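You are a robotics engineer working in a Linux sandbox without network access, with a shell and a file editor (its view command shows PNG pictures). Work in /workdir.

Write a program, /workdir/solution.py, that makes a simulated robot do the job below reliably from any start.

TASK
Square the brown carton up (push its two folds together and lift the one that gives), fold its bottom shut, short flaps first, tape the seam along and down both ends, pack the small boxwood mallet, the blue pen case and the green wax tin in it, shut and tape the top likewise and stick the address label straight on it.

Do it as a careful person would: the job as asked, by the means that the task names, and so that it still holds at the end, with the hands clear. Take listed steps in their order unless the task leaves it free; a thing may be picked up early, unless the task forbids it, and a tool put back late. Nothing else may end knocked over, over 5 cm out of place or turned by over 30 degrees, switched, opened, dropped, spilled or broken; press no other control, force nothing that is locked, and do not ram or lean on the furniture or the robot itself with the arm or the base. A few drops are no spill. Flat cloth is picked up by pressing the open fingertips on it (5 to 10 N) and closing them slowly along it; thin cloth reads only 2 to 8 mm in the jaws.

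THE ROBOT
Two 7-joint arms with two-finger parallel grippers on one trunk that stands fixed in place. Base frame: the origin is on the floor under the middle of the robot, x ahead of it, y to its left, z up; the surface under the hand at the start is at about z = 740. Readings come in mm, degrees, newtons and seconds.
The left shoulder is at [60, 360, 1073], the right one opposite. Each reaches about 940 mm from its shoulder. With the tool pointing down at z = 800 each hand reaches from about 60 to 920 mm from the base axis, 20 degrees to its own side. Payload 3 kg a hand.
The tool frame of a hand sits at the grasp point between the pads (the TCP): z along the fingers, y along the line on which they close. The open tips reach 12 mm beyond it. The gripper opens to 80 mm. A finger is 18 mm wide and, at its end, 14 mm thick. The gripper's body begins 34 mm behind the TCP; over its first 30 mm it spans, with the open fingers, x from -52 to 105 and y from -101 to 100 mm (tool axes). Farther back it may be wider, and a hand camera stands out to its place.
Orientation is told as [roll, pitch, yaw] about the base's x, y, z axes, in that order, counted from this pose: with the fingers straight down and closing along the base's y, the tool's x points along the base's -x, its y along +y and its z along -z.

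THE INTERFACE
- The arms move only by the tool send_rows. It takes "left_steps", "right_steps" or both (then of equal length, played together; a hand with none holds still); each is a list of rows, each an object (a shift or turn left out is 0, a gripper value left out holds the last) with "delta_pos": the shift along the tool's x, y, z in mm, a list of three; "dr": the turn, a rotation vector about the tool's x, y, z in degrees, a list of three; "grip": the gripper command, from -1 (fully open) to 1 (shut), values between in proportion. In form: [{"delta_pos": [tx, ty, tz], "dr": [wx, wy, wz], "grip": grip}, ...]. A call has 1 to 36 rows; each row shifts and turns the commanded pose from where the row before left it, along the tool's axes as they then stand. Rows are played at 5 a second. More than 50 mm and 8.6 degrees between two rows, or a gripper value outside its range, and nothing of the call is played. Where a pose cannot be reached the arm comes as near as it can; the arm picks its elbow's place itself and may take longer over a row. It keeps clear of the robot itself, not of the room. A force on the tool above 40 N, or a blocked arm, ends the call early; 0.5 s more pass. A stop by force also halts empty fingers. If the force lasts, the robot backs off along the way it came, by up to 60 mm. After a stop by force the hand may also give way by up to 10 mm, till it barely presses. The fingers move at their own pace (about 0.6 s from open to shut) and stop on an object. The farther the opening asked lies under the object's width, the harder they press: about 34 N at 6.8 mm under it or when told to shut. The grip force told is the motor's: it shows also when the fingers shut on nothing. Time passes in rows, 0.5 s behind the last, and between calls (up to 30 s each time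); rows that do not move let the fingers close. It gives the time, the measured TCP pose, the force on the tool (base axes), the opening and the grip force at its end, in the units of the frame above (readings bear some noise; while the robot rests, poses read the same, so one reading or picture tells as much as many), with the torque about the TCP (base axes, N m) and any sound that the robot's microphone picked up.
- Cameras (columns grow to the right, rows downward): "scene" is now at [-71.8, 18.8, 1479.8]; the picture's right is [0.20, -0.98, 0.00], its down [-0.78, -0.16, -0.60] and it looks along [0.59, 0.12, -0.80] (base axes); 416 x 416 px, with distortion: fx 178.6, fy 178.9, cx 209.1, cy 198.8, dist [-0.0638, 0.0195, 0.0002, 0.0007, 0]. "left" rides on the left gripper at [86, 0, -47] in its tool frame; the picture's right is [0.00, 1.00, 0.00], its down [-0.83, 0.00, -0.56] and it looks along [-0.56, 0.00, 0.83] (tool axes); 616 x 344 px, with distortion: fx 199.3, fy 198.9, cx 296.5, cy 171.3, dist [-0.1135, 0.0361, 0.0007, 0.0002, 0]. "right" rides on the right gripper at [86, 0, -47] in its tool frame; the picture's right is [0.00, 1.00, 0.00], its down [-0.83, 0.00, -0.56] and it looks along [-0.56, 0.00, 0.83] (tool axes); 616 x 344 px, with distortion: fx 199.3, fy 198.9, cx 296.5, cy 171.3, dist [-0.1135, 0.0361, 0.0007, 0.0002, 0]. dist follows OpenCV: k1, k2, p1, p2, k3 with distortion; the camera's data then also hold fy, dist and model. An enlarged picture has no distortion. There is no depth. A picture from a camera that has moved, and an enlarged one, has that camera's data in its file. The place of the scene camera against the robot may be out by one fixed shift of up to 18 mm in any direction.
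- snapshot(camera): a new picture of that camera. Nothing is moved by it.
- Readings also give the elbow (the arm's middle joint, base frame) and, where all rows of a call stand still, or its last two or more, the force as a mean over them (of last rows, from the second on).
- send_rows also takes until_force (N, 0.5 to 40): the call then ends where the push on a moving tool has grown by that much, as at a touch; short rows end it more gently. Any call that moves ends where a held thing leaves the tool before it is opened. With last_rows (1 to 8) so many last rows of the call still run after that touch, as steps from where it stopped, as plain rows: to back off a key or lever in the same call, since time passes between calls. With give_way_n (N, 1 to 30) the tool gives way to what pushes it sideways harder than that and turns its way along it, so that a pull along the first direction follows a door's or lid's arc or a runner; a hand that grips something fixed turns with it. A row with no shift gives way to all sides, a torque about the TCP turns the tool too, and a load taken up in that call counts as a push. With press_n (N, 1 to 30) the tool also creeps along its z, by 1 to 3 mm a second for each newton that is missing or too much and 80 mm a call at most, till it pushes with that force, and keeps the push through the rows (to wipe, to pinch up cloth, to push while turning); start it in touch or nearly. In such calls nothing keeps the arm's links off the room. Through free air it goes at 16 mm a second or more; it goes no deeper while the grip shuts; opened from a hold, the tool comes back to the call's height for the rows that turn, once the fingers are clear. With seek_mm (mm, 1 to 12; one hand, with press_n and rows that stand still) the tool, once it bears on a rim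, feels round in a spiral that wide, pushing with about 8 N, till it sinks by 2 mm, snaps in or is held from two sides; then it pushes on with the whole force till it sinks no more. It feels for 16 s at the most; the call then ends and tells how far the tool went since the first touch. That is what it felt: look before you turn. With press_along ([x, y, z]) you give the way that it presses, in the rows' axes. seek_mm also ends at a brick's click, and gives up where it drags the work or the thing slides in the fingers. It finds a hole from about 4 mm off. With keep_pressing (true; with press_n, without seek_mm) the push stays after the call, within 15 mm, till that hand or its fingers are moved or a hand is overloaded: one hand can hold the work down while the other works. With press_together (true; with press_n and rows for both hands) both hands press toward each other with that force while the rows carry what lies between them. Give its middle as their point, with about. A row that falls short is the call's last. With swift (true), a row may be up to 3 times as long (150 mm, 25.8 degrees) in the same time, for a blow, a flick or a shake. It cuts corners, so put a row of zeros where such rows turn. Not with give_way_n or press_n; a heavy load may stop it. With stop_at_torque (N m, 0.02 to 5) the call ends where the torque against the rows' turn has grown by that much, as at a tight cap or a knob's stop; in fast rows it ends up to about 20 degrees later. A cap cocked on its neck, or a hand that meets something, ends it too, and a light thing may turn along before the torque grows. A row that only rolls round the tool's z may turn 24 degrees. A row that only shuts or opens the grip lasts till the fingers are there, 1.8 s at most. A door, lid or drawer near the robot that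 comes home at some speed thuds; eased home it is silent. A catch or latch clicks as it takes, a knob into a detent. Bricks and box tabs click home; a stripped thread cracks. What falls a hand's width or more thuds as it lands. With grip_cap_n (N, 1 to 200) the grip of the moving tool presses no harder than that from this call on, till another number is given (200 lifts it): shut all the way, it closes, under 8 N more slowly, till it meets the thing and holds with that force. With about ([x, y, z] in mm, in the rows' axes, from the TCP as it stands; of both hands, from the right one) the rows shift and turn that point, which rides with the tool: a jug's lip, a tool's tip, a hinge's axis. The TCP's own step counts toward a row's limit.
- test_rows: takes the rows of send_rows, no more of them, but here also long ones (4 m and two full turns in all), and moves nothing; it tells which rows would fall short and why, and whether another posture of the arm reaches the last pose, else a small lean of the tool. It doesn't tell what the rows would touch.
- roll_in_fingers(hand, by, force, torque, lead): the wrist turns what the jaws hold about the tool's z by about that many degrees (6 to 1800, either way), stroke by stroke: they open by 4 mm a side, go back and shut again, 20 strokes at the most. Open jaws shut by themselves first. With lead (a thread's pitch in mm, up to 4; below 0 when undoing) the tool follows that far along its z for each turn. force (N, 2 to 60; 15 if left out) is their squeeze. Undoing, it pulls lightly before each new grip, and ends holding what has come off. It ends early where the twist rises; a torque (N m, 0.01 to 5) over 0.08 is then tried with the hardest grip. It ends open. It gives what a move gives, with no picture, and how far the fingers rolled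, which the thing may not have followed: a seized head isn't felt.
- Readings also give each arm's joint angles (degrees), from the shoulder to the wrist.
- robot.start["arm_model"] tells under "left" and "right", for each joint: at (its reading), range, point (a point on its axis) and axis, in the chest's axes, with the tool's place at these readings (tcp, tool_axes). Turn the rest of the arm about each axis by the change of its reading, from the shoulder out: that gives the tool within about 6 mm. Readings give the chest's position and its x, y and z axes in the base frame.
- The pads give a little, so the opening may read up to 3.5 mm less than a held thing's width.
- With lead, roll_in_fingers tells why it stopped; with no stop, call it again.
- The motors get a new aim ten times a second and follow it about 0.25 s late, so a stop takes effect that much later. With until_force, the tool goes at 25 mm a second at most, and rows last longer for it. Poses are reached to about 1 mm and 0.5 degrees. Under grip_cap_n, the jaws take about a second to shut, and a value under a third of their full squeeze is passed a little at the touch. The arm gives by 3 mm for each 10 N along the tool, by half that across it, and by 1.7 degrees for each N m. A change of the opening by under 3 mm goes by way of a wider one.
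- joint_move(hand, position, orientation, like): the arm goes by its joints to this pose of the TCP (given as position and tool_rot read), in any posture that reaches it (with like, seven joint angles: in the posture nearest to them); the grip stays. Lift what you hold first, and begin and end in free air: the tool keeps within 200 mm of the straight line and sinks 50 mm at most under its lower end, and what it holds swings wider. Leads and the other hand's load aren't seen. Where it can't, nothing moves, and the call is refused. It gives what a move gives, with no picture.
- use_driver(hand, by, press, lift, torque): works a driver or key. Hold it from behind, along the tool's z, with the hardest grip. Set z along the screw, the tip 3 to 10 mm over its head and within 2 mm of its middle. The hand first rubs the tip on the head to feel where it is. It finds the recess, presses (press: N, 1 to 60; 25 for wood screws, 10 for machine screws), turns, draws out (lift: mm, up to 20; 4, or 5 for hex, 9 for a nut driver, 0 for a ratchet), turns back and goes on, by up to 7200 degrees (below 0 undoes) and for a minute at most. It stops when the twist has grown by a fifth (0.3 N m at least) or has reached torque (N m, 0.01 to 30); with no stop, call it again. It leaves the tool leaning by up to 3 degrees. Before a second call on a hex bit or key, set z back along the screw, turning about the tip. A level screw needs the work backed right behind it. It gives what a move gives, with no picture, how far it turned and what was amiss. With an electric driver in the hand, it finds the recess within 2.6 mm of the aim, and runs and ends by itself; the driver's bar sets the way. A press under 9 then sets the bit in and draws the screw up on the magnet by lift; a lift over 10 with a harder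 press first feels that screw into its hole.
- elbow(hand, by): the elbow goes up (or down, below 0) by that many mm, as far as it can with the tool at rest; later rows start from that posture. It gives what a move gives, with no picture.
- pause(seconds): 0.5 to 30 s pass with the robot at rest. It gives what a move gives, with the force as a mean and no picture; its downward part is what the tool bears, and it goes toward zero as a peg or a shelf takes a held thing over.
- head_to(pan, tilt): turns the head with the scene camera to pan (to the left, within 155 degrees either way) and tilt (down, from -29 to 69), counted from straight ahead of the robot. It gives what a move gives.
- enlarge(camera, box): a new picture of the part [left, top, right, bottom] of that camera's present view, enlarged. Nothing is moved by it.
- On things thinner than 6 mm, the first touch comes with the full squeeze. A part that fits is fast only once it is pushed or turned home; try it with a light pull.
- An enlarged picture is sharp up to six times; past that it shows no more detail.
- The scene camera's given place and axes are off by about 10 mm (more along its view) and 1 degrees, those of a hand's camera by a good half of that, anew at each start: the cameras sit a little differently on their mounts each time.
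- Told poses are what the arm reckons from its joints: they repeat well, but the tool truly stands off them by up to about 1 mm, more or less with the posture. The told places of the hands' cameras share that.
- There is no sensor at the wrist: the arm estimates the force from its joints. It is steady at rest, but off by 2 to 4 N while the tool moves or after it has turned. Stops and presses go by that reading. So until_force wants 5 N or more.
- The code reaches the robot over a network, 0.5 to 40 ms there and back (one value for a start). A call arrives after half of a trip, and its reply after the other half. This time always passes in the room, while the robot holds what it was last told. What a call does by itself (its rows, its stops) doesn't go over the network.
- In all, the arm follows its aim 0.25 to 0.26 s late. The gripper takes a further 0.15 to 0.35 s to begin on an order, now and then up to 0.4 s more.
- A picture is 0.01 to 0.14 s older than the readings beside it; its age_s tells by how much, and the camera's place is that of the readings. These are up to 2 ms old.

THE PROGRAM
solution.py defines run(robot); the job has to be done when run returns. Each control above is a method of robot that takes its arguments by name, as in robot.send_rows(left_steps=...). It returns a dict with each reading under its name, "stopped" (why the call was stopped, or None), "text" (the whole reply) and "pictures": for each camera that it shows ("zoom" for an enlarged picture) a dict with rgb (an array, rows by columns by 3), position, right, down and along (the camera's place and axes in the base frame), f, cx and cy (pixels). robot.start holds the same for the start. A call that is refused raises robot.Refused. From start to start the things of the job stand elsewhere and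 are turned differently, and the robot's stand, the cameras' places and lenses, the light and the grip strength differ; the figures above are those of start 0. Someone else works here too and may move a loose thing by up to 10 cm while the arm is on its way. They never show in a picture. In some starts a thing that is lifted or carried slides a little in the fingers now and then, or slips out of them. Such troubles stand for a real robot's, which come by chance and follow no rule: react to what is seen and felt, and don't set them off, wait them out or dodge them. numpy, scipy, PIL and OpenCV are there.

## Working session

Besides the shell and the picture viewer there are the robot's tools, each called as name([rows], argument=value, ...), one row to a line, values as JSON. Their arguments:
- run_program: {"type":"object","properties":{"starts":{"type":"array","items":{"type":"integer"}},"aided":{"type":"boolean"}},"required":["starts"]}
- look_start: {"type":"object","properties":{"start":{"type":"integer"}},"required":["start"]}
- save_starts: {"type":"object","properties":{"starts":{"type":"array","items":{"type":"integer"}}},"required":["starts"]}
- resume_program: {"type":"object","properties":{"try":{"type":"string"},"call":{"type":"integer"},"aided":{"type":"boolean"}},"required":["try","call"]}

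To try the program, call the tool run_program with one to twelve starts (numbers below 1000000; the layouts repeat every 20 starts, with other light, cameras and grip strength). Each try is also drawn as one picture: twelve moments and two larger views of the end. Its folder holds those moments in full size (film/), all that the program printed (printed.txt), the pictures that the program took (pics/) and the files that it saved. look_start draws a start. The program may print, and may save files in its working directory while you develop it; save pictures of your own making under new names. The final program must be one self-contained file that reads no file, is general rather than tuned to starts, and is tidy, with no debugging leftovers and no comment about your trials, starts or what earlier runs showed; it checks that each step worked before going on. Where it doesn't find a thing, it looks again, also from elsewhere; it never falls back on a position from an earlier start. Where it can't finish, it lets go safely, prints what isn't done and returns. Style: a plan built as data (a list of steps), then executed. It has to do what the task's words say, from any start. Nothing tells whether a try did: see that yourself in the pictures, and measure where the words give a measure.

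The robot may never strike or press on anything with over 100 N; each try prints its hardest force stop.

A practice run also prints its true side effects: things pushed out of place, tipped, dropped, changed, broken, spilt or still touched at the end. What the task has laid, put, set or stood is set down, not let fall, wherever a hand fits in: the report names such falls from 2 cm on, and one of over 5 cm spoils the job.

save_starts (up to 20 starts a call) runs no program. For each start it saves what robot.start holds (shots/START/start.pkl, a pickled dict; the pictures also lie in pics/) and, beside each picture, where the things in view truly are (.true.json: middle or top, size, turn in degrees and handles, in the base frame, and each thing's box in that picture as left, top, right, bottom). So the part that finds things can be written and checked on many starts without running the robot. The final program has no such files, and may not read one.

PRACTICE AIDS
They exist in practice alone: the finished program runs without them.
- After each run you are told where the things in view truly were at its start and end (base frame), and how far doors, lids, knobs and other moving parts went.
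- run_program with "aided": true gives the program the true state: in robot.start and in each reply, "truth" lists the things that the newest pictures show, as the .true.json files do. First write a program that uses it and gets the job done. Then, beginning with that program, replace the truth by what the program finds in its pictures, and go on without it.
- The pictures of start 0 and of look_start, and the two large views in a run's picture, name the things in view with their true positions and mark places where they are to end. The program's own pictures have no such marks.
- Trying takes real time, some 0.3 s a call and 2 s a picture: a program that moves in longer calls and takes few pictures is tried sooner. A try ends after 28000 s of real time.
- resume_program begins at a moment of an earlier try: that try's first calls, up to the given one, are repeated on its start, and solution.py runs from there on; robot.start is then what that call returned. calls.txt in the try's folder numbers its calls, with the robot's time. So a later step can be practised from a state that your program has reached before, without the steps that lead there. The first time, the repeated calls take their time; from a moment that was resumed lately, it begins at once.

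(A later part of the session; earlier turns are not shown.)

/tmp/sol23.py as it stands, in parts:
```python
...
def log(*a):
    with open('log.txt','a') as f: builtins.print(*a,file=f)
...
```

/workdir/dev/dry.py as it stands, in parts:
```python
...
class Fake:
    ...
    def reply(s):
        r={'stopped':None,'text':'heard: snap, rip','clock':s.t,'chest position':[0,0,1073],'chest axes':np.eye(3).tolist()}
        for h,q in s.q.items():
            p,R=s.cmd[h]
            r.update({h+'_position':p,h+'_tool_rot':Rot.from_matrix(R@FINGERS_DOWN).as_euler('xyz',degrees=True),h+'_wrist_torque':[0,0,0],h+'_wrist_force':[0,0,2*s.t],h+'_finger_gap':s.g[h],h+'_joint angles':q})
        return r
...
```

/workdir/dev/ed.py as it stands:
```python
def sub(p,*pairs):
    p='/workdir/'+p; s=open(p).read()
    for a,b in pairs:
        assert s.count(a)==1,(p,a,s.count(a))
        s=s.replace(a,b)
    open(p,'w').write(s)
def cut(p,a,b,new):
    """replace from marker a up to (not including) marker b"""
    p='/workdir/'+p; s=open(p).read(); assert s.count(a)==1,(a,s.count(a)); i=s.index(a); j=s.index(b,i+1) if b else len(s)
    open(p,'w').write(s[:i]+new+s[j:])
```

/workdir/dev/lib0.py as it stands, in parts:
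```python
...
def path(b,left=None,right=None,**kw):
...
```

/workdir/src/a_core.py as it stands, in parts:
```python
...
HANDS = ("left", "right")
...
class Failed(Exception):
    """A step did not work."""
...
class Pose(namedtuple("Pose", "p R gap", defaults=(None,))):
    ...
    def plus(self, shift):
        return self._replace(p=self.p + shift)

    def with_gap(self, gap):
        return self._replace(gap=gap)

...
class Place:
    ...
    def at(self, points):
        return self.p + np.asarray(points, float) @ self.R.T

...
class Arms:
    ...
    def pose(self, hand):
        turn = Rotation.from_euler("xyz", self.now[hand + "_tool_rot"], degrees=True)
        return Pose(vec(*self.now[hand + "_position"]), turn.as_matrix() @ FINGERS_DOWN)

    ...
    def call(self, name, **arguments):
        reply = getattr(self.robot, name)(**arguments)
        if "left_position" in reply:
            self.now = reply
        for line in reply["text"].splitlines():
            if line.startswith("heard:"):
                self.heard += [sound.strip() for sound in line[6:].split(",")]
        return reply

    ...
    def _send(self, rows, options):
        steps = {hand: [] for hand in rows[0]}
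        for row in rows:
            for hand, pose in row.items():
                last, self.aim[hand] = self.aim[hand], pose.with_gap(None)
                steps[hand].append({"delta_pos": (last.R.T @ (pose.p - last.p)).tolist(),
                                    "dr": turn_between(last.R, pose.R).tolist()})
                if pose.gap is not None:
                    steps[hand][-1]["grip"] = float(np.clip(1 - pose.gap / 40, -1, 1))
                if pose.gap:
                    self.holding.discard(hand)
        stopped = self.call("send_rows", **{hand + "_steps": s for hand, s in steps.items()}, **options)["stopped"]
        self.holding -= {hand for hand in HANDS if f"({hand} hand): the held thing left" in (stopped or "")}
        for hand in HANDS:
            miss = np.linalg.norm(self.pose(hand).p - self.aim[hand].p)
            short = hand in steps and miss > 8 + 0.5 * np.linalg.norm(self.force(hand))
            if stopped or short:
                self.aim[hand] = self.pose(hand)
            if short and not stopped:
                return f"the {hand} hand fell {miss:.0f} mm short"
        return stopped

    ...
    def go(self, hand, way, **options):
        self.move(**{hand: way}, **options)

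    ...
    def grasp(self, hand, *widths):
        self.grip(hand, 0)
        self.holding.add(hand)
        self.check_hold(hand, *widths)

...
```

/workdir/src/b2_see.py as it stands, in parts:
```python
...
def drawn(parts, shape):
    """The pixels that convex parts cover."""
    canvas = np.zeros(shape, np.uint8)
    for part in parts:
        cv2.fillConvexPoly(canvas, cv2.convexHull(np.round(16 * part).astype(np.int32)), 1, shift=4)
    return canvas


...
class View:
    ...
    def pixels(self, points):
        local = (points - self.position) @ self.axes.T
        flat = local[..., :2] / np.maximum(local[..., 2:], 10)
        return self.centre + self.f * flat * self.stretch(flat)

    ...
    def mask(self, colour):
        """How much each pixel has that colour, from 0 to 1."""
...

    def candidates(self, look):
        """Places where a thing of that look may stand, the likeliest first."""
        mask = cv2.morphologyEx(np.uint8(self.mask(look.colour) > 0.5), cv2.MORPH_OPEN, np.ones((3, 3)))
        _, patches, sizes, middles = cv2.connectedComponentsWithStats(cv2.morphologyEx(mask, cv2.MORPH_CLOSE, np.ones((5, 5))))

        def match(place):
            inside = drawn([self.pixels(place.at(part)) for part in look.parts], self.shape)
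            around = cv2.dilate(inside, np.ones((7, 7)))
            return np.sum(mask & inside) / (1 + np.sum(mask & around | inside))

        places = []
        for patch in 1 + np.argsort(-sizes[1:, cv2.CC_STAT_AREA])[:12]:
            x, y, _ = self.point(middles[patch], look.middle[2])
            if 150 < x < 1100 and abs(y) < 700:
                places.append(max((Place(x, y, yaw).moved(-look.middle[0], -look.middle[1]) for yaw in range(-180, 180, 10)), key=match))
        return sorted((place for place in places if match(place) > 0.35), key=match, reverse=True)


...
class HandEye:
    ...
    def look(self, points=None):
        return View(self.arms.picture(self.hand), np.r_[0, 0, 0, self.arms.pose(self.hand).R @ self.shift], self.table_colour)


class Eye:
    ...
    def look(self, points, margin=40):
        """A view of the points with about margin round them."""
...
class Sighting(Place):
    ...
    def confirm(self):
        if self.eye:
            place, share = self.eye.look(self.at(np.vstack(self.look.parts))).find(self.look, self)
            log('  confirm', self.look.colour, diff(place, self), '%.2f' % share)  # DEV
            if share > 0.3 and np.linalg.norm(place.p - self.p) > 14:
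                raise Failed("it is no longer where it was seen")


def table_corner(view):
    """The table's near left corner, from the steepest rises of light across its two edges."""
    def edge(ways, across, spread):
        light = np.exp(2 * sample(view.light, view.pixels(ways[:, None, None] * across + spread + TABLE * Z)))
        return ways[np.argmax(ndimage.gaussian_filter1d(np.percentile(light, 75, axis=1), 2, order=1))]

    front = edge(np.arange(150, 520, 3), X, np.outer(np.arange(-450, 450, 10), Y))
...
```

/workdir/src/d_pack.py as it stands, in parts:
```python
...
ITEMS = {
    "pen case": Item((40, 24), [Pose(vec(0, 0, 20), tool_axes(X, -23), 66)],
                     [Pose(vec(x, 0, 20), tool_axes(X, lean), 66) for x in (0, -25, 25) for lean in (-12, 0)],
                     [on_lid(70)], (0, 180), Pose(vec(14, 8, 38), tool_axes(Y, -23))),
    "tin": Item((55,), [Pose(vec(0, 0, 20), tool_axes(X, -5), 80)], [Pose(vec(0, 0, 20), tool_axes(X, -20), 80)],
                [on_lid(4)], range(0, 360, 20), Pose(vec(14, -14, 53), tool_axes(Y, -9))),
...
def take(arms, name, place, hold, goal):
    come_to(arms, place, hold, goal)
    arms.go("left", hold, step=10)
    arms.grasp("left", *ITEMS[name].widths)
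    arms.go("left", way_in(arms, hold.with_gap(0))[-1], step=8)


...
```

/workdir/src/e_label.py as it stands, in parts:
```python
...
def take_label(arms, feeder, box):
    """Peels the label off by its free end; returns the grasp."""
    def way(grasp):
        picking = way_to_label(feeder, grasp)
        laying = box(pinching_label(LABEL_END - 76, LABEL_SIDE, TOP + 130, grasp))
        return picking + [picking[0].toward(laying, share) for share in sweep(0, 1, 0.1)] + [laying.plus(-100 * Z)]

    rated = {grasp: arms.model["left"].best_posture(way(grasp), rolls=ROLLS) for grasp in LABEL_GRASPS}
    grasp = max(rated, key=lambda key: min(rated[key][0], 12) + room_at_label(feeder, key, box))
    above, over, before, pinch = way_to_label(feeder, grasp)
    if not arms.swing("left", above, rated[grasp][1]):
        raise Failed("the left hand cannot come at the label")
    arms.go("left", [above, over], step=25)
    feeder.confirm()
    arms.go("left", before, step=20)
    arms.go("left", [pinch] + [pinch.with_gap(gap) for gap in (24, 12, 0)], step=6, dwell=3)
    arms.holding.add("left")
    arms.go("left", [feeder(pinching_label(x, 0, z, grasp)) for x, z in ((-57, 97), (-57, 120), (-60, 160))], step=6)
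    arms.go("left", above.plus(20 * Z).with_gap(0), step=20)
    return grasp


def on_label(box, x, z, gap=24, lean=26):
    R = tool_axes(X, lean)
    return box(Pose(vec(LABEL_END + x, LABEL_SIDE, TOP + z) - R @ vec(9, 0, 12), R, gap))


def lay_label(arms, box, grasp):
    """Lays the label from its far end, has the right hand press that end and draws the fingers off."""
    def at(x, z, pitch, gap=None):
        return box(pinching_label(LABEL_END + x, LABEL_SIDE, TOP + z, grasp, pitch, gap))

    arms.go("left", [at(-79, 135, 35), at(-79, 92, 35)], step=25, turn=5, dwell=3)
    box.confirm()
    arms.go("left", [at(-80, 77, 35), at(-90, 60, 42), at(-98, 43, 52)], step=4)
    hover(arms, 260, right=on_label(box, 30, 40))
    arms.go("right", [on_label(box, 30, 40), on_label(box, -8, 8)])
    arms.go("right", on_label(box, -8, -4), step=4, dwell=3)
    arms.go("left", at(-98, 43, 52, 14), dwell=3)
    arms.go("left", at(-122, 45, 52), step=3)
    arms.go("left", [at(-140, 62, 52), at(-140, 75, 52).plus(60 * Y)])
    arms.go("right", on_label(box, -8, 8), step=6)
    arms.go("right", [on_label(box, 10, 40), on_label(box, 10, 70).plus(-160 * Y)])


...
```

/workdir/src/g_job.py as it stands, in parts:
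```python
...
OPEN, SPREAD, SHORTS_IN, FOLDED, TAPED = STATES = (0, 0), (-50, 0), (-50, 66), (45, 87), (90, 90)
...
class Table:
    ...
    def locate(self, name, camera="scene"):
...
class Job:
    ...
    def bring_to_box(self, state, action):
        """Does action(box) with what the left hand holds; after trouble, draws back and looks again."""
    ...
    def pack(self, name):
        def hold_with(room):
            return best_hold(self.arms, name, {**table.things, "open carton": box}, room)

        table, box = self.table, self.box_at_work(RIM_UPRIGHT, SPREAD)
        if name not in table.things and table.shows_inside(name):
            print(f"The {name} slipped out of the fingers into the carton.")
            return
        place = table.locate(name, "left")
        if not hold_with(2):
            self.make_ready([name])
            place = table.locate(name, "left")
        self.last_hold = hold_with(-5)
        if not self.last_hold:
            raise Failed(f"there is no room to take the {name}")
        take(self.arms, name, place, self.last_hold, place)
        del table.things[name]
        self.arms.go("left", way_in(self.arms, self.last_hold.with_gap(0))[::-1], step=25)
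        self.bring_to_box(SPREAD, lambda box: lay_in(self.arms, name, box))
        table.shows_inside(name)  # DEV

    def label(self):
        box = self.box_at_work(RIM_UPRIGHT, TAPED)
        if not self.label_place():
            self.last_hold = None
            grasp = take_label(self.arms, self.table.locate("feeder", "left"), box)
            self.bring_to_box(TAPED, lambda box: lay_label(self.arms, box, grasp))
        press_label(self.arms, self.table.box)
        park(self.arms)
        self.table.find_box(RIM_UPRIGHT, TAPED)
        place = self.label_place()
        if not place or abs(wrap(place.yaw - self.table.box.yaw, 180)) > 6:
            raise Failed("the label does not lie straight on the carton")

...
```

```bash
cd /workdir && cat > /tmp/a.py <<'E'
import sys; sys.path.insert(0,'dev')
from ed import sub
sub('src/e_label.py',
("""    feeder.confirm()
    arms.go("left", before, step=20)
    arms.go("left", [pinch] + [pinch.with_gap(gap) for gap in (24, 12, 0)], step=6, dwell=3)
""","""    arms.go("left", before, step=20)
    for gap, rise in ((36, 0), (20, 1), (10, 4), (4, 6), (0, 7)):   # rising keeps the upper finger off the feeder
        arms.go("left", pinch.plus(rise * Z).with_gap(gap), step=6, dwell=2)
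"""),
("((-57, 97), (-57, 120)","((-56, 99), (-57, 120)"),
("at(-90, 60, 42), at(-98, 43, 52)]","at(-90, 60, 42), at(-97, 45, 53)]"),
("""on_label(box, -8, 8)])
    arms.go("right", on_label(box, -8, -4), step=4, dwell=3)
    arms.go("left", at(-98, 43, 52, 14), dwell=3)
    arms.go("left", at(-122, 45, 52), step=3)""","""on_label(box, -11, 8)])
    arms.go("right", on_label(box, -11, -5), step=4, dwell=3)
    arms.go("left", at(-97, 45, 53, 14), dwell=3)
    arms.go("left", at(-122, 45, 56), step=3)"""),
("""arms.go("right", on_label(box, -8, 8), step=6)""","""arms.go("right", on_label(box, -11, 8), step=6)"""))
sub('src/g_job.py',('self.table.locate("feeder", "left")','self.table.locate("feeder")'))
sub('src/a_core.py',
("""        self.holding -= {hand for hand in HANDS if f"({hand} hand): the held thing left" in (stopped or "")}
""",""),
("""            self.now = reply
""","""            self.now = reply
        self.holding -= {hand for hand in HANDS if f"({hand} hand): the held thing left" in (reply.get("stopped") or "")}
"""))
sub('src/b2_see.py',
("""    def candidates(self, look):""","""    def overlap(self, colour, parts):
        \"\"\"How well the parts and the patches of that colour round them agree, from 0 to 1.\"\"\"
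        inside, patches = drawn([self.pixels(part) for part in parts], self.shape), self.mask(colour) > 0.5
        return np.sum(patches & inside) / (1 + np.sum(patches & cv2.dilate(inside, np.ones((81, 81))) | inside))

    def candidates(self, look):"""),
("""                raise Failed("it is no longer where it was seen")
""","""                raise Failed("it is no longer where it was seen")

    def confirm_held(self, hold, now):
        \"\"\"Looks whether the thing sits in the hand, which is at now, as it should after taking it at hold.\"\"\"
        if self.eye:
            parts = [now.p + (self.at(part) - hold.p) @ hold.R @ now.R.T for part in self.look.parts]
            overlap = self.eye.look().overlap(self.look.colour, parts)
            log('  held', self.look.colour, '%.2f' % overlap)  # DEV
"""))
sub('src/d_pack.py',
("""    arms.grasp("left", *ITEMS[name].widths)
""","""    arms.grasp("left", *ITEMS[name].widths)
    place.confirm_held(hold, hold)
"""))
sub('src/g_job.py',
("""[::-1], step=25)
        self.bring_to_box(SPREAD""","""[::-1], step=25)
        place.confirm_held(self.last_hold, self.arms.pose("left"))
        self.bring_to_box(SPREAD"""))
E
python3 /tmp/a.py; : > /tmp/e.py; dev/mk /tmp/e.py; grep -h SLID runs/08[36]_start*/log.txt | grep "lay_in\| pack \|hover.* l\[" | sed 's/ [a-z][a-z]:-\?[0-9]*//g' | grep -o "^[0-9]* [a-z_]*\|g[0-9][0-9] \|SLID.[-0-9,]*" | paste - - - | head -20
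```

```text
679 pack	g51 	SLID[33,1,10
493 hover	g51 	SLID[35,-1,8
342 lay_in	g39 	SLID[67,-1,3
343 lay_in	g39 	SLID[66,0,-8
344 lay_in	g39 	SLID[64,0,-18
407 lay_in	g51 	SLID[30,1,-10
```

run_program(starts=[42,48,49,51,53,54,56,58,43,46,47,57], aided=true)

```text
start 42: the program ran to its end; ended at 1209 s after 631 calls; force stops 1, the hardest at 41 N; side effects: none; picture: runs/091_start42/film.png
truly, at the start (base frame, mm): brown carton middle [374.0, 96.0, 742.0], turned -85.0 degrees; small boxwood mallet middle [290.0, 345.0, 765.0], turned -12.0 degrees; brown carton inside top [329.0, 93.0, 828.0], turned -85.0 degrees; blue pen case middle [497.0, 493.0, 752.0], turned -22.0 degrees; green wax tin middle [430.0, 313.0, 752.0], turned -117.0 degrees; address label middle [549.0, 287.0, 815.0], turned -105.0 degrees; brown carton left wall middle [371.0, 131.0, 749.0], turned to 2.0 degrees (shut 90.0, open 0.0); brown carton left top flap middle [460.0, 139.0, 749.0], turned to 0.0 degrees (shut 90.0, open 0.0); brown carton front top flap middle [467.0, 104.0, 742.0], turned to 0.0 degrees (shut 90.0, open 0.0); brown carton back wall middle [387.0, -73.0, 752.0], turned to 178.0 degrees (shut 90.0, open 0.0); brown carton back top flap middle [481.0, -65.0, 752.0], turned to 0.0 degrees (shut 90.0, open 0.0); brown carton left bottom flap middle [281.0, 124.0, 749.0], turned to 0.0 degrees (shut 90.0, open 0.0); brown carton front bottom flap middle [280.0, 89.0, 742.0], turned to 0.0 degrees (shut 90.0, open 0.0); brown carton back bottom flap middle [294.0, -80.0, 752.0], turned to 0.0 degrees (shut 90.0, open 0.0); label feeder middle [574.0, 280.0, 777.0], turned -105.0 degrees
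truly, at the end (base frame, mm): brown carton middle [497.0, 122.0, 792.0], turned 8.0 degrees; small boxwood mallet middle [490.0, 76.0, 778.0], turned -83.0 degrees; brown carton inside top [508.0, 36.0, 748.0], turned 8.0 degrees; blue pen case middle [523.0, 43.0, 755.0], turned -83.0 degrees; green wax tin middle [524.0, 24.0, 779.0], turned 178.0 degrees; address label middle [502.0, 79.0, 845.0], turned -82.0 degrees; blue tape gun middle [462.0, -310.0, 769.0], turned 9.0 degrees; label feeder middle [574.0, 280.0, 777.0], turned -105.0 degrees; brown carton front top flap middle [503.0, 79.0, 843.0], turned to 90.2 degrees (shut 90.0, open 0.0); brown carton left top flap middle [430.0, 25.0, 839.0], turned to 89.9 degrees (shut 90.0, open 0.0); brown carton right top flap middle [586.0, 46.0, 839.0], turned to 89.9 degrees (shut 90.0, open 0.0); brown carton back top flap middle [514.0, -8.0, 843.0], turned to 89.9 degrees (shut 90.0, open 0.0)
truly, parts that move: brown carton left wall turns from 90 (shut) to 0 (open) degrees: 2 at the start, 2 to 135 on the way, 90 at the end; brown carton left top flap turns from 90 (shut) to 0 (open) degrees: 0 at the start, 0 to 108.6 on the way, 89.9 at the end; brown carton front top flap turns from 90 (shut) to 0 (open) degrees: 0 at the start, -54.4 to 90.3 on the way, 90.2 at the end; brown carton back wall turns from 90 (shut) to 0 (open) degrees: 178 at the start, 45 to 178 on the way, 90 at the end; brown carton back top flap turns from 90 (shut) to 0 (open) degrees: 0 at the start, -50.5 to 90.3 on the way, 89.9 at the end; brown carton left bottom flap turns from 90 (shut) to 0 (open) degrees: 0 at the start, 0 to 108.6 on the way, 89.7 at the end; brown carton front bottom flap turns from 90 (shut) to 0 (open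) degrees: 0 at the start, -49.6 to 90.3 on the way, 90 at the end; brown carton back bottom flap turns from 90 (shut) to 0 (open) degrees: 0 at the start, -49.5 to 90.3 on the way, 90 at the end
Trouble in 'tape the bottom': the tape does not run along the whole seam and down the end
Trouble in 'pack the pen case': stopped in row 6 (left hand): the force on the tool passed its limit at 41 N (the readings are from after the stop); the commanded pose is now the measured one

start 48: the program ran to its end; ended at 1525 s after 817 calls; force stops 0; side effects: none; picture: runs/091_start48/film.png
truly, at the start (base frame, mm): brown carton middle [447.0, 55.0, 742.0], turned -114.0 degrees; small boxwood mallet middle [288.0, 274.0, 765.0], turned -11.0 degrees; brown carton inside top [406.0, 73.0, 828.0], turned -114.0 degrees; blue pen case middle [469.0, 288.0, 752.0], turned -85.0 degrees; green wax tin middle [395.0, 316.0, 752.0], turned 95.0 degrees; address label middle [612.0, 318.0, 815.0], turned -120.0 degrees; brown carton left top flap middle [543.0, 51.0, 749.0], turned to 0.0 degrees (shut 90.0, open 0.0); brown carton left wall middle [461.0, 87.0, 749.0], turned to 2.0 degrees (shut 90.0, open 0.0); brown carton front top flap middle [533.0, 17.0, 742.0], turned to 0.0 degrees (shut 90.0, open 0.0); brown carton back top flap middle [464.0, -138.0, 752.0], turned to 0.0 degrees (shut 90.0, open 0.0); brown carton back wall middle [378.0, -100.0, 752.0], turned to 178.0 degrees (shut 90.0, open 0.0); brown carton left bottom flap middle [379.0, 124.0, 749.0], turned to 0.0 degrees (shut 90.0, open 0.0); brown carton front bottom flap middle [361.0, 93.0, 742.0], turned to 0.0 degrees (shut 90.0, open 0.0); brown carton back bottom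 flap middle [292.0, -62.0, 752.0], turned to 0.0 degrees (shut 90.0, open 0.0); label feeder middle [635.0, 305.0, 777.0], turned -120.0 degrees; leaflet middle [725.0, -232.0, 873.0], turned -96.0 degrees
truly, at the end (base frame, mm): brown carton middle [471.0, 142.0, 792.0], turned -2.0 degrees; small boxwood mallet middle [456.0, 99.0, 778.0], turned -93.0 degrees; brown carton inside top [469.0, 56.0, 748.0], turned -2.0 degrees; blue pen case middle [485.0, 63.0, 756.0], turned 88.0 degrees; green wax tin middle [485.0, 41.0, 779.0], turned -36.0 degrees; address label middle [468.0, 100.0, 845.0], turned -92.0 degrees; blue tape gun middle [409.0, -351.0, 769.0], turned 39.0 degrees; brown carton front top flap middle [470.0, 99.0, 843.0], turned to 90.2 degrees (shut 90.0, open 0.0); brown carton left top flap middle [390.0, 58.0, 839.0], turned to 89.9 degrees (shut 90.0, open 0.0); label feeder middle [635.0, 305.0, 777.0], turned -120.0 degrees; brown carton right top flap middle [547.0, 53.0, 839.0], turned to 89.9 degrees (shut 90.0, open 0.0); leaflet middle [725.0, -232.0, 873.0], turned -96.0 degrees; brown carton back top flap middle [468.0, 12.0, 843.0], turned to 89.7 degrees (shut 90.0, open 0.0); brown carton left wall middle [347.0, 59.0, 792.0], turned to 89.8 degrees (shut 90.0, open 0.0)
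truly, parts that move: brown carton left top flap turns from 90 (shut) to 0 (open) degrees: 0 at the start, 0 to 108.4 on the way, 89.9 at the end; brown carton left wall turns from 90 (shut) to 0 (open) degrees: 2 at the start, 2 to 135 on the way, 89.8 at the end; brown carton front top flap turns from 90 (shut) to 0 (open) degrees: 0 at the start, -55.2 to 90.3 on the way, 90.2 at the end; brown carton back top flap turns from 90 (shut) to 0 (open) degrees: 0 at the start, -50.7 to 90.3 on the way, 89.7 at the end; brown carton back wall turns from 90 (shut) to 0 (open) degrees: 178 at the start, 45 to 178 on the way, 90.2 at the end; brown carton left bottom flap turns from 90 (shut) to 0 (open) degrees: 0 at the start, 0 to 107.6 on the way, 89.7 at the end; brown carton front bottom flap turns from 90 (shut) to 0 (open) degrees: 0 at the start, -49.1 to 90.3 on the way, 90 at the end; brown carton back bottom flap turns from 90 (shut) to 0 (open) degrees: 0 at the start, -49.3 to 90.3 on the way, 90 at the end
Trouble in 'tape the bottom': the gun has slid in the fingers
Trouble in 'tape the bottom': the gun has slid in the fingers
Trouble in 'tape the top': the gun has slid in the fingers
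Trouble in 'tape the top': the gun has slid in the fingers
Trouble in 'tape the top': the gun has slid in the fingers
Trouble in 'tape the top': the gun has slid in the fingers
Trouble in 'tape the top': the gun has slid in the fingers

start 49: the program ran to its end; ended at 1068 s after 563 calls; force stops 0; side effects: none; picture: runs/091_start49/film.png
truly, at the start (base frame, mm): brown carton middle [556.0, -31.0, 742.0], turned -75.0 degrees; small boxwood mallet middle [493.0, 267.0, 765.0], turned 9.0 degrees; brown carton inside top [513.0, -42.0, 828.0], turned -75.0 degrees; blue pen case middle [651.0, 303.0, 752.0], turned -86.0 degrees; green wax tin middle [608.0, 169.0, 752.0], turned 84.0 degrees; address label middle [751.0, 278.0, 815.0], turned -61.0 degrees; label feeder middle [774.0, 291.0, 777.0], turned -61.0 degrees; brown carton left bottom flap middle [460.0, -20.0, 749.0], turned to 0.0 degrees (shut 90.0, open 0.0); brown carton front bottom flap middle [465.0, -55.0, 742.0], turned to 0.0 degrees (shut 90.0, open 0.0); brown carton left wall middle [547.0, 3.0, 749.0], turned to 2.0 degrees (shut 90.0, open 0.0); brown carton back bottom flap middle [510.0, -219.0, 752.0], turned to 0.0 degrees (shut 90.0, open 0.0); brown carton back wall middle [600.0, -195.0, 752.0], turned to 178.0 degrees (shut 90.0, open 0.0); brown carton left top flap middle [633.0, 27.0, 749.0], turned to 0.0 degrees (shut 90.0, open 0.0); brown carton front top flap middle [646.0, -6.0, 742.0], turned to 0.0 degrees (shut 90.0, open 0.0)
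truly, at the end (base frame, mm): brown carton middle [574.0, 81.0, 792.0], turned 0.0 degrees; small boxwood mallet middle [560.0, 37.0, 778.0], turned -91.0 degrees; brown carton inside top [573.0, -6.0, 748.0], turned 0.0 degrees; blue pen case middle [588.0, 2.0, 755.0], turned -91.0 degrees; green wax tin middle [587.0, -18.0, 779.0], turned -26.0 degrees; address label middle [571.0, 37.0, 845.0], turned -90.0 degrees; brown carton back top flap middle [573.0, -49.0, 843.0], turned to 89.7 degrees (shut 90.0, open 0.0); brown carton back wall middle [573.0, -93.0, 792.0], turned to 90.1 degrees (shut 90.0, open 0.0); brown carton front top flap middle [573.0, 38.0, 843.0], turned to 90.2 degrees (shut 90.0, open 0.0); brown carton left top flap middle [494.0, -5.0, 839.0], turned to 89.9 degrees (shut 90.0, open 0.0)
truly, parts that move: brown carton left bottom flap turns from 90 (shut) to 0 (open) degrees: 0 at the start, 0 to 110 on the way, 89.7 at the end; brown carton front bottom flap turns from 90 (shut) to 0 (open) degrees: 0 at the start, -49.8 to 90.3 on the way, 90 at the end; brown carton left wall turns from 90 (shut) to 0 (open) degrees: 2 at the start, 2 to 135 on the way, 89.9 at the end; brown carton back bottom flap turns from 90 (shut) to 0 (open) degrees: 0 at the start, -50.3 to 90.3 on the way, 90 at the end; brown carton back wall turns from 90 (shut) to 0 (open) degrees: 178 at the start, 45 to 178 on the way, 90.1 at the end; brown carton left top flap turns from 90 (shut) to 0 (open) degrees: 0 at the start, 0 to 108.3 on the way, 89.9 at the end; brown carton front top flap turns from 90 (shut) to 0 (open) degrees: 0 at the start, -55 to 90.3 on the way, 90.2 at the end; brown carton back top flap turns from 90 (shut) to 0 (open) degrees: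 0 at the start, -49.8 to 90.3 on the way, 89.7 at the end

start 51: the program ran to its end; ended at 1126 s after 600 calls; force stops 0; side effects: none; picture: runs/091_start51/film.png
truly, at the start (base frame, mm): brown carton middle [417.0, -1.0, 742.0], turned -81.0 degrees; small boxwood mallet middle [282.0, 280.0, 765.0], turned -1.0 degrees; brown carton inside top [373.0, -8.0, 828.0], turned -81.0 degrees; blue pen case middle [441.0, 261.0, 752.0], turned -120.0 degrees; green wax tin middle [628.0, 94.0, 752.0], turned 176.0 degrees; address label middle [563.0, 295.0, 815.0], turned -108.0 degrees; label feeder middle [587.0, 287.0, 777.0], turned -108.0 degrees; brown carton left wall middle [412.0, 33.0, 749.0], turned to 2.0 degrees (shut 90.0, open 0.0); brown carton left bottom flap middle [323.0, 20.0, 749.0], turned to 0.0 degrees (shut 90.0, open 0.0); brown carton front bottom flap middle [325.0, -16.0, 742.0], turned to 0.0 degrees (shut 90.0, open 0.0); brown carton left top flap middle [501.0, 47.0, 749.0], turned to 0.0 degrees (shut 90.0, open 0.0); brown carton front top flap middle [510.0, 13.0, 742.0], turned to 0.0 degrees (shut 90.0, open 0.0); brown carton back wall middle [443.0, -169.0, 752.0], turned to 178.0 degrees (shut 90.0, open 0.0); brown carton back bottom flap middle [350.0, -184.0, 752.0], turned to 0.0 degrees (shut 90.0, open 0.0); brown carton back top flap middle [536.0, -155.0, 752.0], turned to 0.0 degrees (shut 90.0, open 0.0)
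truly, at the end (base frame, mm): brown carton middle [485.0, 132.0, 792.0], turned -1.0 degrees; small boxwood mallet middle [471.0, 87.0, 778.0], turned -92.0 degrees; brown carton inside top [482.0, 45.0, 748.0], turned -1.0 degrees; blue pen case middle [498.0, 48.0, 755.0], turned 88.0 degrees; green wax tin middle [497.0, 31.0, 779.0], turned 63.0 degrees; address label middle [483.0, 88.0, 845.0], turned -92.0 degrees; blue tape gun middle [456.0, -411.0, 769.0], turned 9.0 degrees; brown carton front top flap middle [483.0, 89.0, 843.0], turned to 90.2 degrees (shut 90.0, open 0.0); label feeder middle [587.0, 287.0, 777.0], turned -108.0 degrees; brown carton left top flap middle [404.0, 47.0, 839.0], turned to 89.9 degrees (shut 90.0, open 0.0); brown carton right top flap middle [561.0, 43.0, 839.0], turned to 89.9 degrees (shut 90.0, open 0.0); brown carton left wall middle [361.0, 48.0, 792.0], turned to 89.9 degrees (shut 90.0, open 0.0); brown carton back top flap middle [481.0, 1.0, 843.0], turned to 89.7 degrees (shut 90.0, open 0.0)
truly, parts that move: brown carton left wall turns from 90 (shut) to 0 (open) degrees: 2 at the start, 2 to 135 on the way, 89.9 at the end; brown carton left bottom flap turns from 90 (shut) to 0 (open) degrees: 0 at the start, 0 to 105.7 on the way, 89.7 at the end; brown carton front bottom flap turns from 90 (shut) to 0 (open) degrees: 0 at the start, -49.9 to 90.3 on the way, 90 at the end; brown carton left top flap turns from 90 (shut) to 0 (open) degrees: 0 at the start, 0 to 106 on the way, 89.9 at the end; brown carton front top flap turns from 90 (shut) to 0 (open) degrees: 0 at the start, -54.4 to 90.3 on the way, 90.2 at the end; brown carton back wall turns from 90 (shut) to 0 (open) degrees: 178 at the start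, 45 to 178 on the way, 90.1 at the end; brown carton back bottom flap turns from 90 (shut) to 0 (open) degrees: 0 at the start, -50.6 to 90.3 on the way, 90 at the end; brown carton back top flap turns from 90 (shut) to 0 (open) degrees: 0 at the start, -50.8 to 90.3 on the way, 89.7 at the end
Trouble in 'make room': the left fingers hold 0 mm instead of 40

start 53: the program ran to its end; ended at 1172 s after 608 calls; force stops 0; side effects: none; picture: runs/091_start53/film.png
truly, at the start (base frame, mm): brown carton middle [410.0, -5.0, 742.0], turned -90.0 degrees; small boxwood mallet middle [299.0, 252.0, 765.0], turned 0.0 degrees; brown carton inside top [365.0, -5.0, 828.0], turned -90.0 degrees; blue pen case middle [440.0, 347.0, 752.0], turned 157.0 degrees; green wax tin middle [459.0, 177.0, 752.0], turned 18.0 degrees; address label middle [570.0, 235.0, 815.0], turned -90.0 degrees; brown carton left wall middle [410.0, 30.0, 749.0], turned to 2.0 degrees (shut 90.0, open 0.0); brown carton left bottom flap middle [320.0, 30.0, 749.0], turned to 0.0 degrees (shut 90.0, open 0.0); label feeder middle [596.0, 235.0, 777.0], turned -90.0 degrees; brown carton left top flap middle [500.0, 30.0, 749.0], turned to 0.0 degrees (shut 90.0, open 0.0); brown carton front bottom flap middle [316.0, -5.0, 742.0], turned to 0.0 degrees (shut 90.0, open 0.0); brown carton front top flap middle [504.0, -5.0, 742.0], turned to 0.0 degrees (shut 90.0, open 0.0); brown carton back wall middle [410.0, -175.0, 752.0], turned to 178.0 degrees (shut 90.0, open 0.0); brown carton back bottom flap middle [316.0, -175.0, 752.0], turned to 0.0 degrees (shut 90.0, open 0.0); brown carton back top flap middle [504.0, -175.0, 752.0], turned to 0.0 degrees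 (shut 90.0, open 0.0)
truly, at the end (base frame, mm): brown carton middle [529.0, 73.0, 792.0], turned -1.0 degrees; small boxwood mallet middle [517.0, 30.0, 779.0], turned -91.0 degrees; brown carton inside top [528.0, -14.0, 748.0], turned -1.0 degrees; blue pen case middle [541.0, -8.0, 755.0], turned 89.0 degrees; green wax tin middle [540.0, -26.0, 779.0], turned -12.0 degrees; address label middle [527.0, 30.0, 845.0], turned -91.0 degrees; blue tape gun middle [418.0, -416.0, 769.0], turned 10.0 degrees; label feeder middle [596.0, 235.0, 777.0], turned -90.0 degrees; brown carton back top flap middle [527.0, -58.0, 843.0], turned to 89.9 degrees (shut 90.0, open 0.0); brown carton back wall middle [527.0, -101.0, 792.0], turned to 90.0 degrees (shut 90.0, open 0.0); brown carton front top flap middle [528.0, 30.0, 843.0], turned to 90.2 degrees (shut 90.0, open 0.0); brown carton left top flap middle [449.0, -13.0, 839.0], turned to 89.9 degrees (shut 90.0, open 0.0)
truly, parts that move: brown carton left wall turns from 90 (shut) to 0 (open) degrees: 2 at the start, 2 to 135 on the way, 90 at the end; brown carton left bottom flap turns from 90 (shut) to 0 (open) degrees: 0 at the start, 0 to 105.1 on the way, 89.7 at the end; brown carton left top flap turns from 90 (shut) to 0 (open) degrees: 0 at the start, 0 to 107.8 on the way, 89.9 at the end; brown carton front bottom flap turns from 90 (shut) to 0 (open) degrees: 0 at the start, -50.2 to 90.3 on the way, 90 at the end; brown carton front top flap turns from 90 (shut) to 0 (open) degrees: 0 at the start, -54 to 90.3 on the way, 90.2 at the end; brown carton back wall turns from 90 (shut) to 0 (open) degrees: 178 at the start, 45 to 178 on the way, 90 at the end; brown carton back bottom flap turns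 from 90 (shut) to 0 (open) degrees: 0 at the start, -49.5 to 90.3 on the way, 90 at the end; brown carton back top flap turns from 90 (shut) to 0 (open) degrees: 0 at the start, -49.8 to 90.3 on the way, 89.9 at the end
Trouble in 'tape the bottom': the tape does not run along the whole seam and down the end

start 54: the program ran to its end; ended at 1069 s after 566 calls; force stops 0; side effects: none; picture: runs/091_start54/film.png
truly, at the start (base frame, mm): brown carton middle [610.0, -5.0, 742.0], turned -90.0 degrees; small boxwood mallet middle [499.0, 253.0, 765.0], turned 0.0 degrees; brown carton inside top [565.0, -5.0, 828.0], turned -90.0 degrees; blue pen case middle [633.0, 305.0, 752.0], turned -24.0 degrees; green wax tin middle [627.0, 183.0, 752.0], turned -28.0 degrees; address label middle [770.0, 235.0, 815.0], turned -90.0 degrees; brown carton back bottom flap middle [516.0, -175.0, 752.0], turned to 0.0 degrees (shut 90.0, open 0.0); brown carton back wall middle [610.0, -175.0, 752.0], turned to 178.0 degrees (shut 90.0, open 0.0); brown carton front bottom flap middle [516.0, -5.0, 742.0], turned to 0.0 degrees (shut 90.0, open 0.0); brown carton left bottom flap middle [520.0, 30.0, 749.0], turned to 0.0 degrees (shut 90.0, open 0.0); brown carton left wall middle [610.0, 30.0, 749.0], turned to 2.0 degrees (shut 90.0, open 0.0); brown carton back top flap middle [704.0, -175.0, 752.0], turned to 0.0 degrees (shut 90.0, open 0.0); brown carton front top flap middle [704.0, -5.0, 742.0], turned to 0.0 degrees (shut 90.0, open 0.0); label feeder middle [796.0, 235.0, 777.0], turned -90.0 degrees; brown carton left top flap middle [700.0, 30.0, 749.0], turned to 0.0 degrees (shut 90.0, open 0.0); blue tape gun middle [619.0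, -416.0, 769.0], turned 10.0 degrees
truly, at the end (base frame, mm): brown carton middle [573.0, 84.0, 792.0], turned -1.0 degrees; small boxwood mallet middle [559.0, 44.0, 778.0], turned -96.0 degrees; brown carton inside top [571.0, -3.0, 748.0], turned -1.0 degrees; blue pen case middle [587.0, 5.0, 755.0], turned -91.0 degrees; green wax tin middle [585.0, -15.0, 779.0], turned -118.0 degrees; address label middle [572.0, 40.0, 845.0], turned -91.0 degrees; blue tape gun middle [620.0, -414.0, 769.0], turned 19.0 degrees; brown carton back top flap middle [571.0, -47.0, 843.0], turned to 89.9 degrees (shut 90.0, open 0.0); brown carton front top flap middle [572.0, 40.0, 843.0], turned to 90.2 degrees (shut 90.0, open 0.0); brown carton back wall middle [570.0, -90.0, 792.0], turned to 90.0 degrees (shut 90.0, open 0.0)
truly, parts that move: brown carton back bottom flap turns from 90 (shut) to 0 (open) degrees: 0 at the start, -49.8 to 90.3 on the way, 90 at the end; brown carton back wall turns from 90 (shut) to 0 (open) degrees: 178 at the start, 45 to 178 on the way, 90 at the end; brown carton front bottom flap turns from 90 (shut) to 0 (open) degrees: 0 at the start, -49.8 to 90.3 on the way, 90 at the end; brown carton left bottom flap turns from 90 (shut) to 0 (open) degrees: 0 at the start, 0 to 107.1 on the way, 89.7 at the end; brown carton left wall turns from 90 (shut) to 0 (open) degrees: 2 at the start, 2 to 135 on the way, 90 at the end; brown carton back top flap turns from 90 (shut) to 0 (open) degrees: 0 at the start, -50.2 to 90.3 on the way, 89.9 at the end; brown carton front top flap turns from 90 (shut) to 0 (open) degrees: 0 at the start, -56.2 to 90.3 on the way, 90.2 at the end; brown carton left top flap turns from 90 (shut) to 0 (open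) degrees: 0 at the start, 0 to 107.1 on the way, 89.9 at the end

start 56: the program ran to its end; ended at 1040 s after 552 calls; force stops 0; side effects: none; picture: runs/091_start56/film.png
truly, at the start (base frame, mm): brown carton middle [410.0, -16.0, 742.0], turned -82.0 degrees; small boxwood mallet middle [403.0, 283.0, 765.0], turned 1.0 degrees; brown carton inside top [366.0, -22.0, 828.0], turned -82.0 degrees; blue pen case middle [633.0, 259.0, 752.0], turned -95.0 degrees; green wax tin middle [624.0, 106.0, 752.0], turned -59.0 degrees; address label middle [720.0, 212.0, 815.0], turned -89.0 degrees; brown carton left wall middle [405.0, 19.0, 749.0], turned to 2.0 degrees (shut 90.0, open 0.0); brown carton left bottom flap middle [316.0, 6.0, 749.0], turned to 0.0 degrees (shut 90.0, open 0.0); brown carton front bottom flap middle [317.0, -29.0, 742.0], turned to 0.0 degrees (shut 90.0, open 0.0); brown carton back wall middle [434.0, -184.0, 752.0], turned to 178.0 degrees (shut 90.0, open 0.0); brown carton left top flap middle [494.0, 31.0, 749.0], turned to 0.0 degrees (shut 90.0, open 0.0); brown carton front top flap middle [503.0, -3.0, 742.0], turned to 0.0 degrees (shut 90.0, open 0.0); brown carton back bottom flap middle [341.0, -197.0, 752.0], turned to 0.0 degrees (shut 90.0, open 0.0); brown carton back top flap middle [527.0, -171.0, 752.0], turned to 0.0 degrees (shut 90.0, open 0.0); label feeder middle [746.0, 212.0, 777.0], turned -89.0 degrees
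truly, at the end (base frame, mm): brown carton middle [546.0, 49.0, 792.0], turned 7.0 degrees; small boxwood mallet middle [533.0, 10.0, 778.0], turned -81.0 degrees; brown carton inside top [557.0, -37.0, 748.0], turned 7.0 degrees; blue pen case middle [570.0, -26.0, 755.0], turned 96.0 degrees; green wax tin middle [573.0, -50.0, 779.0], turned -108.0 degrees; address label middle [550.0, 5.0, 845.0], turned -84.0 degrees; blue tape gun middle [560.0, -389.0, 769.0], turned 14.0 degrees; brown carton back top flap middle [562.0, -81.0, 843.0], turned to 89.9 degrees (shut 90.0, open 0.0); brown carton left top flap middle [479.0, -47.0, 839.0], turned to 89.9 degrees (shut 90.0, open 0.0); brown carton back wall middle [568.0, -124.0, 792.0], turned to 90.0 degrees (shut 90.0, open 0.0); brown carton left wall middle [436.0, -53.0, 792.0], turned to 90.0 degrees (shut 90.0, open 0.0)
truly, parts that move: brown carton left wall turns from 90 (shut) to 0 (open) degrees: 2 at the start, 2 to 135 on the way, 90 at the end; brown carton left bottom flap turns from 90 (shut) to 0 (open) degrees: 0 at the start, 0 to 107.5 on the way, 89.7 at the end; brown carton front bottom flap turns from 90 (shut) to 0 (open) degrees: 0 at the start, -50.3 to 90.3 on the way, 90 at the end; brown carton back wall turns from 90 (shut) to 0 (open) degrees: 178 at the start, 45 to 178 on the way, 90 at the end; brown carton left top flap turns from 90 (shut) to 0 (open) degrees: 0 at the start, 0 to 106.3 on the way, 89.9 at the end; brown carton front top flap turns from 90 (shut) to 0 (open) degrees: 0 at the start, -55.2 to 90.3 on the way, 90.2 at the end; brown carton back bottom flap turns from 90 (shut) to 0 (open) degrees: 0 at the start, -49.5 to 90.3 on the way, 90 at the end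; brown carton back top flap turns from 90 (shut) to 0 (open) degrees: 0 at the start, -51 to 90.3 on the way, 89.9 at the end
Trouble in 'tape the top': stopped in row 8 (right hand): the held thing left the tool; the commanded pose is now the measured one

start 58: the program ran to its end; ended at 930 s after 488 calls; force stops 0; side effects: none; picture: runs/091_start58/film.png
truly, at the start (base frame, mm): brown carton middle [395.0, 67.0, 742.0], turned -69.0 degrees; small boxwood mallet middle [358.0, 316.0, 765.0], turned -1.0 degrees; brown carton inside top [354.0, 51.0, 828.0], turned -69.0 degrees; blue pen case middle [516.0, 366.0, 752.0], turned 171.0 degrees; green wax tin middle [466.0, 282.0, 752.0], turned 22.0 degrees; address label middle [656.0, 322.0, 815.0], turned -95.0 degrees; brown carton back top flap middle [544.0, -57.0, 752.0], turned to 0.0 degrees (shut 90.0, open 0.0); brown carton front top flap middle [483.0, 101.0, 742.0], turned to 0.0 degrees (shut 90.0, open 0.0); brown carton back wall middle [457.0, -91.0, 752.0], turned to 178.0 degrees (shut 90.0, open 0.0); brown carton left top flap middle [467.0, 132.0, 749.0], turned to 0.0 degrees (shut 90.0, open 0.0); brown carton left wall middle [383.0, 100.0, 749.0], turned to 2.0 degrees (shut 90.0, open 0.0); brown carton back bottom flap middle [369.0, -125.0, 752.0], turned to 0.0 degrees (shut 90.0, open 0.0); brown carton front bottom flap middle [308.0, 33.0, 742.0], turned to 0.0 degrees (shut 90.0, open 0.0); brown carton left bottom flap middle [299.0, 67.0, 749.0], turned to 0.0 degrees (shut 90.0, open 0.0); label feeder middle [682.0, 320.0, 777.0], turned -95.0 degrees; blue tape gun middle [564.0, -318.0, 769.0], turned 12.0 degrees
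truly, at the end (base frame, mm): brown carton middle [542.0, 102.0, 792.0], turned -2.0 degrees; small boxwood mallet middle [528.0, 67.0, 779.0], turned -98.0 degrees; brown carton inside top [539.0, 15.0, 748.0], turned -2.0 degrees; blue pen case middle [553.0, 22.0, 755.0], turned 87.0 degrees; green wax tin middle [554.0, 1.0, 779.0], turned -70.0 degrees; address label middle [544.0, 58.0, 845.0], turned -93.0 degrees; blue tape gun middle [564.0, -316.0, 769.0], turned 14.0 degrees; brown carton front top flap middle [540.0, 59.0, 843.0], turned to 90.2 degrees (shut 90.0, open 0.0); label feeder middle [682.0, 320.0, 777.0], turned -95.0 degrees; brown carton left top flap middle [460.0, 18.0, 839.0], turned to 89.9 degrees (shut 90.0, open 0.0); brown carton back top flap middle [538.0, -28.0, 843.0], turned to 89.9 degrees (shut 90.0, open 0.0); brown carton back wall middle [536.0, -71.0, 792.0], turned to 90.1 degrees (shut 90.0, open 0.0)
truly, parts that move: brown carton back top flap turns from 90 (shut) to 0 (open) degrees: 0 at the start, -50.5 to 90.3 on the way, 89.9 at the end; brown carton front top flap turns from 90 (shut) to 0 (open) degrees: 0 at the start, -55 to 90.3 on the way, 90.2 at the end; brown carton back wall turns from 90 (shut) to 0 (open) degrees: 178 at the start, 45 to 178 on the way, 90.1 at the end; brown carton left top flap turns from 90 (shut) to 0 (open) degrees: 0 at the start, 0 to 105.5 on the way, 89.9 at the end; brown carton left wall turns from 90 (shut) to 0 (open) degrees: 2 at the start, 2 to 135 on the way, 89.9 at the end; brown carton back bottom flap turns from 90 (shut) to 0 (open) degrees: 0 at the start, -49.9 to 90.3 on the way, 90 at the end; brown carton front bottom flap turns from 90 (shut) to 0 (open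) degrees: 0 at the start, -49.7 to 90.3 on the way, 90 at the end; brown carton left bottom flap turns from 90 (shut) to 0 (open) degrees: 0 at the start, 0 to 106.9 on the way, 89.7 at the end

start 43: the program ran to its end; ended at 701 s after 371 calls; force stops 8, the hardest at 45 N; side effects: none; picture: runs/091_start43/film.png
truly, at the start (base frame, mm): brown carton middle [399.0, 3.0, 742.0], turned -65.0 degrees; small boxwood mallet middle [374.0, 316.0, 765.0], turned 25.0 degrees; brown carton inside top [359.0, -15.0, 828.0], turned -65.0 degrees; blue pen case middle [525.0, 265.0, 752.0], turned 113.0 degrees; green wax tin middle [652.0, 94.0, 752.0], turned -110.0 degrees; address label middle [645.0, 288.0, 815.0], turned -107.0 degrees; brown carton back top flap middle [555.0, -112.0, 752.0], turned to 0.0 degrees (shut 90.0, open 0.0); brown carton front top flap middle [484.0, 42.0, 742.0], turned to 0.0 degrees (shut 90.0, open 0.0); brown carton back wall middle [470.0, -151.0, 752.0], turned to 178.0 degrees (shut 90.0, open 0.0); brown carton left top flap middle [466.0, 73.0, 749.0], turned to 0.0 degrees (shut 90.0, open 0.0); brown carton left wall middle [385.0, 35.0, 749.0], turned to 2.0 degrees (shut 90.0, open 0.0); brown carton back bottom flap middle [384.0, -190.0, 752.0], turned to 0.0 degrees (shut 90.0, open 0.0); brown carton front bottom flap middle [314.0, -36.0, 742.0], turned to 0.0 degrees (shut 90.0, open 0.0); brown carton left bottom flap middle [303.0, -2.0, 749.0], turned to 0.0 degrees (shut 90.0, open 0.0); label feeder middle [670.0, 280.0, 777.0], turned -107.0 degrees; blue tape gun middle [554.0, -400.0, 769.0], turned 20.0 degrees
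truly, at the end (base frame, mm): brown carton middle [553.0, 78.0, 876.0], turned 177.0 degrees; small boxwood mallet middle [374.0, 316.0, 765.0], turned 25.0 degrees; brown carton inside top [548.0, -8.0, 921.0], turned 177.0 degrees; blue pen case middle [477.0, 338.0, 752.0], turned 166.0 degrees; green wax tin middle [552.0, 394.0, 752.0], turned -110.0 degrees; address label middle [645.0, 288.0, 815.0], turned -107.0 degrees; blue tape gun middle [447.0, -155.0, 789.0], turned -56.0 degrees; brown carton back wall middle [544.0, -95.0, 876.0], turned to 90.1 degrees (shut 90.0, open 0.0); brown carton back top flap middle [544.0, -96.0, 783.0], turned to -0.7 degrees (shut 90.0, open 0.0); brown carton right wall middle [427.0, -2.0, 876.0], turned to 89.9 degrees (shut 90.0, open 0.0); brown carton right top flap middle [427.0, -2.0, 787.0], turned to 0.0 degrees (shut 90.0, open 0.0); brown carton right bottom flap middle [470.0, -4.0, 923.0], turned to 89.9 degrees (shut 90.0, open 0.0); brown carton back bottom flap middle [546.0, -52.0, 927.0], turned to 89.8 degrees (shut 90.0, open 0.0); brown carton front bottom flap middle [550.0, 35.0, 927.0], turned to 90.2 degrees (shut 90.0, open 0.0); brown carton left bottom flap middle [627.0, -12.0, 923.0], turned to 89.9 degrees (shut 90.0, open 0.0); brown carton front top flap middle [553.0, 77.0, 783.0], turned to 1.8 degrees (shut 90.0, open 0.0)
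truly, parts that move: brown carton back top flap turns from 90 (shut) to 0 (open) degrees: 0 at the start, -0.8 to 1.7 on the way, -0.7 at the end; brown carton front top flap turns from 90 (shut) to 0 (open) degrees: 0 at the start, 0 to 2.5 on the way, 1.8 at the end; brown carton back wall turns from 90 (shut) to 0 (open) degrees: 178 at the start, 45 to 178 on the way, 90.1 at the end; brown carton left top flap turns from 90 (shut) to 0 (open) degrees: 0 at the start, 0 to 0 on the way, 0 at the end; brown carton left wall turns from 90 (shut) to 0 (open) degrees: 2 at the start, 2 to 135 on the way, 89.9 at the end; brown carton back bottom flap turns from 90 (shut) to 0 (open) degrees: 0 at the start, -49.7 to 90.3 on the way, 89.8 at the end; brown carton front bottom flap turns from 90 (shut) to 0 (open) degrees: 0 at the start, -49.5 to 90.3 on the way, 90.2 at the end; brown carton left bottom flap turns from 90 (shut) to 0 (open) degrees: 0 at the start, 0 to 108 on the way, 89.9 at the end
Trouble in 'tape the bottom': stopped in row 27 (right hand): the held thing left the tool; the commanded pose is now the measured one
Trouble in 'tape the bottom': stopped in row 6 (right hand): the force on the tool passed its limit at 45 N (the readings are from after the stop); the commanded pose is now the measured one
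Trouble in 'tape the bottom': stopped in row 2 (right hand): the force on the tool passed its limit at 42 N (the readings are from after the stop); the commanded pose is now the measured one
Trouble in 'tape the bottom': stopped in row 2 (right hand): the force on the tool passed its limit at 41 N (the readings are from after the stop); the commanded pose is now the measured one
Trouble in 'tape the bottom': stopped in row 2 (right hand): the force on the tool passed its limit at 44 N (the readings are from after the stop); the commanded pose is now the measured one
Trouble in 'turn the carton upright': stopped in row 3 (right hand): the force on the tool passed its limit at 41 N (the readings are from after the stop); the commanded pose is now the measured one
Trouble in 'turn the carton upright': stopped in row 2 (right hand): the force on the tool passed its limit at 42 N (the readings are from after the stop); the commanded pose is now the measured one
Trouble in 'turn the carton upright': stopped in row 2 (right hand): the force on the tool passed its limit at 42 N (the readings are from after the stop); the commanded pose is now the measured one

start 46: the program ran to its end; ended at 606 s after 337 calls; force stops 1, the hardest at 50 N; side effects: none; picture: runs/091_start46/film.png
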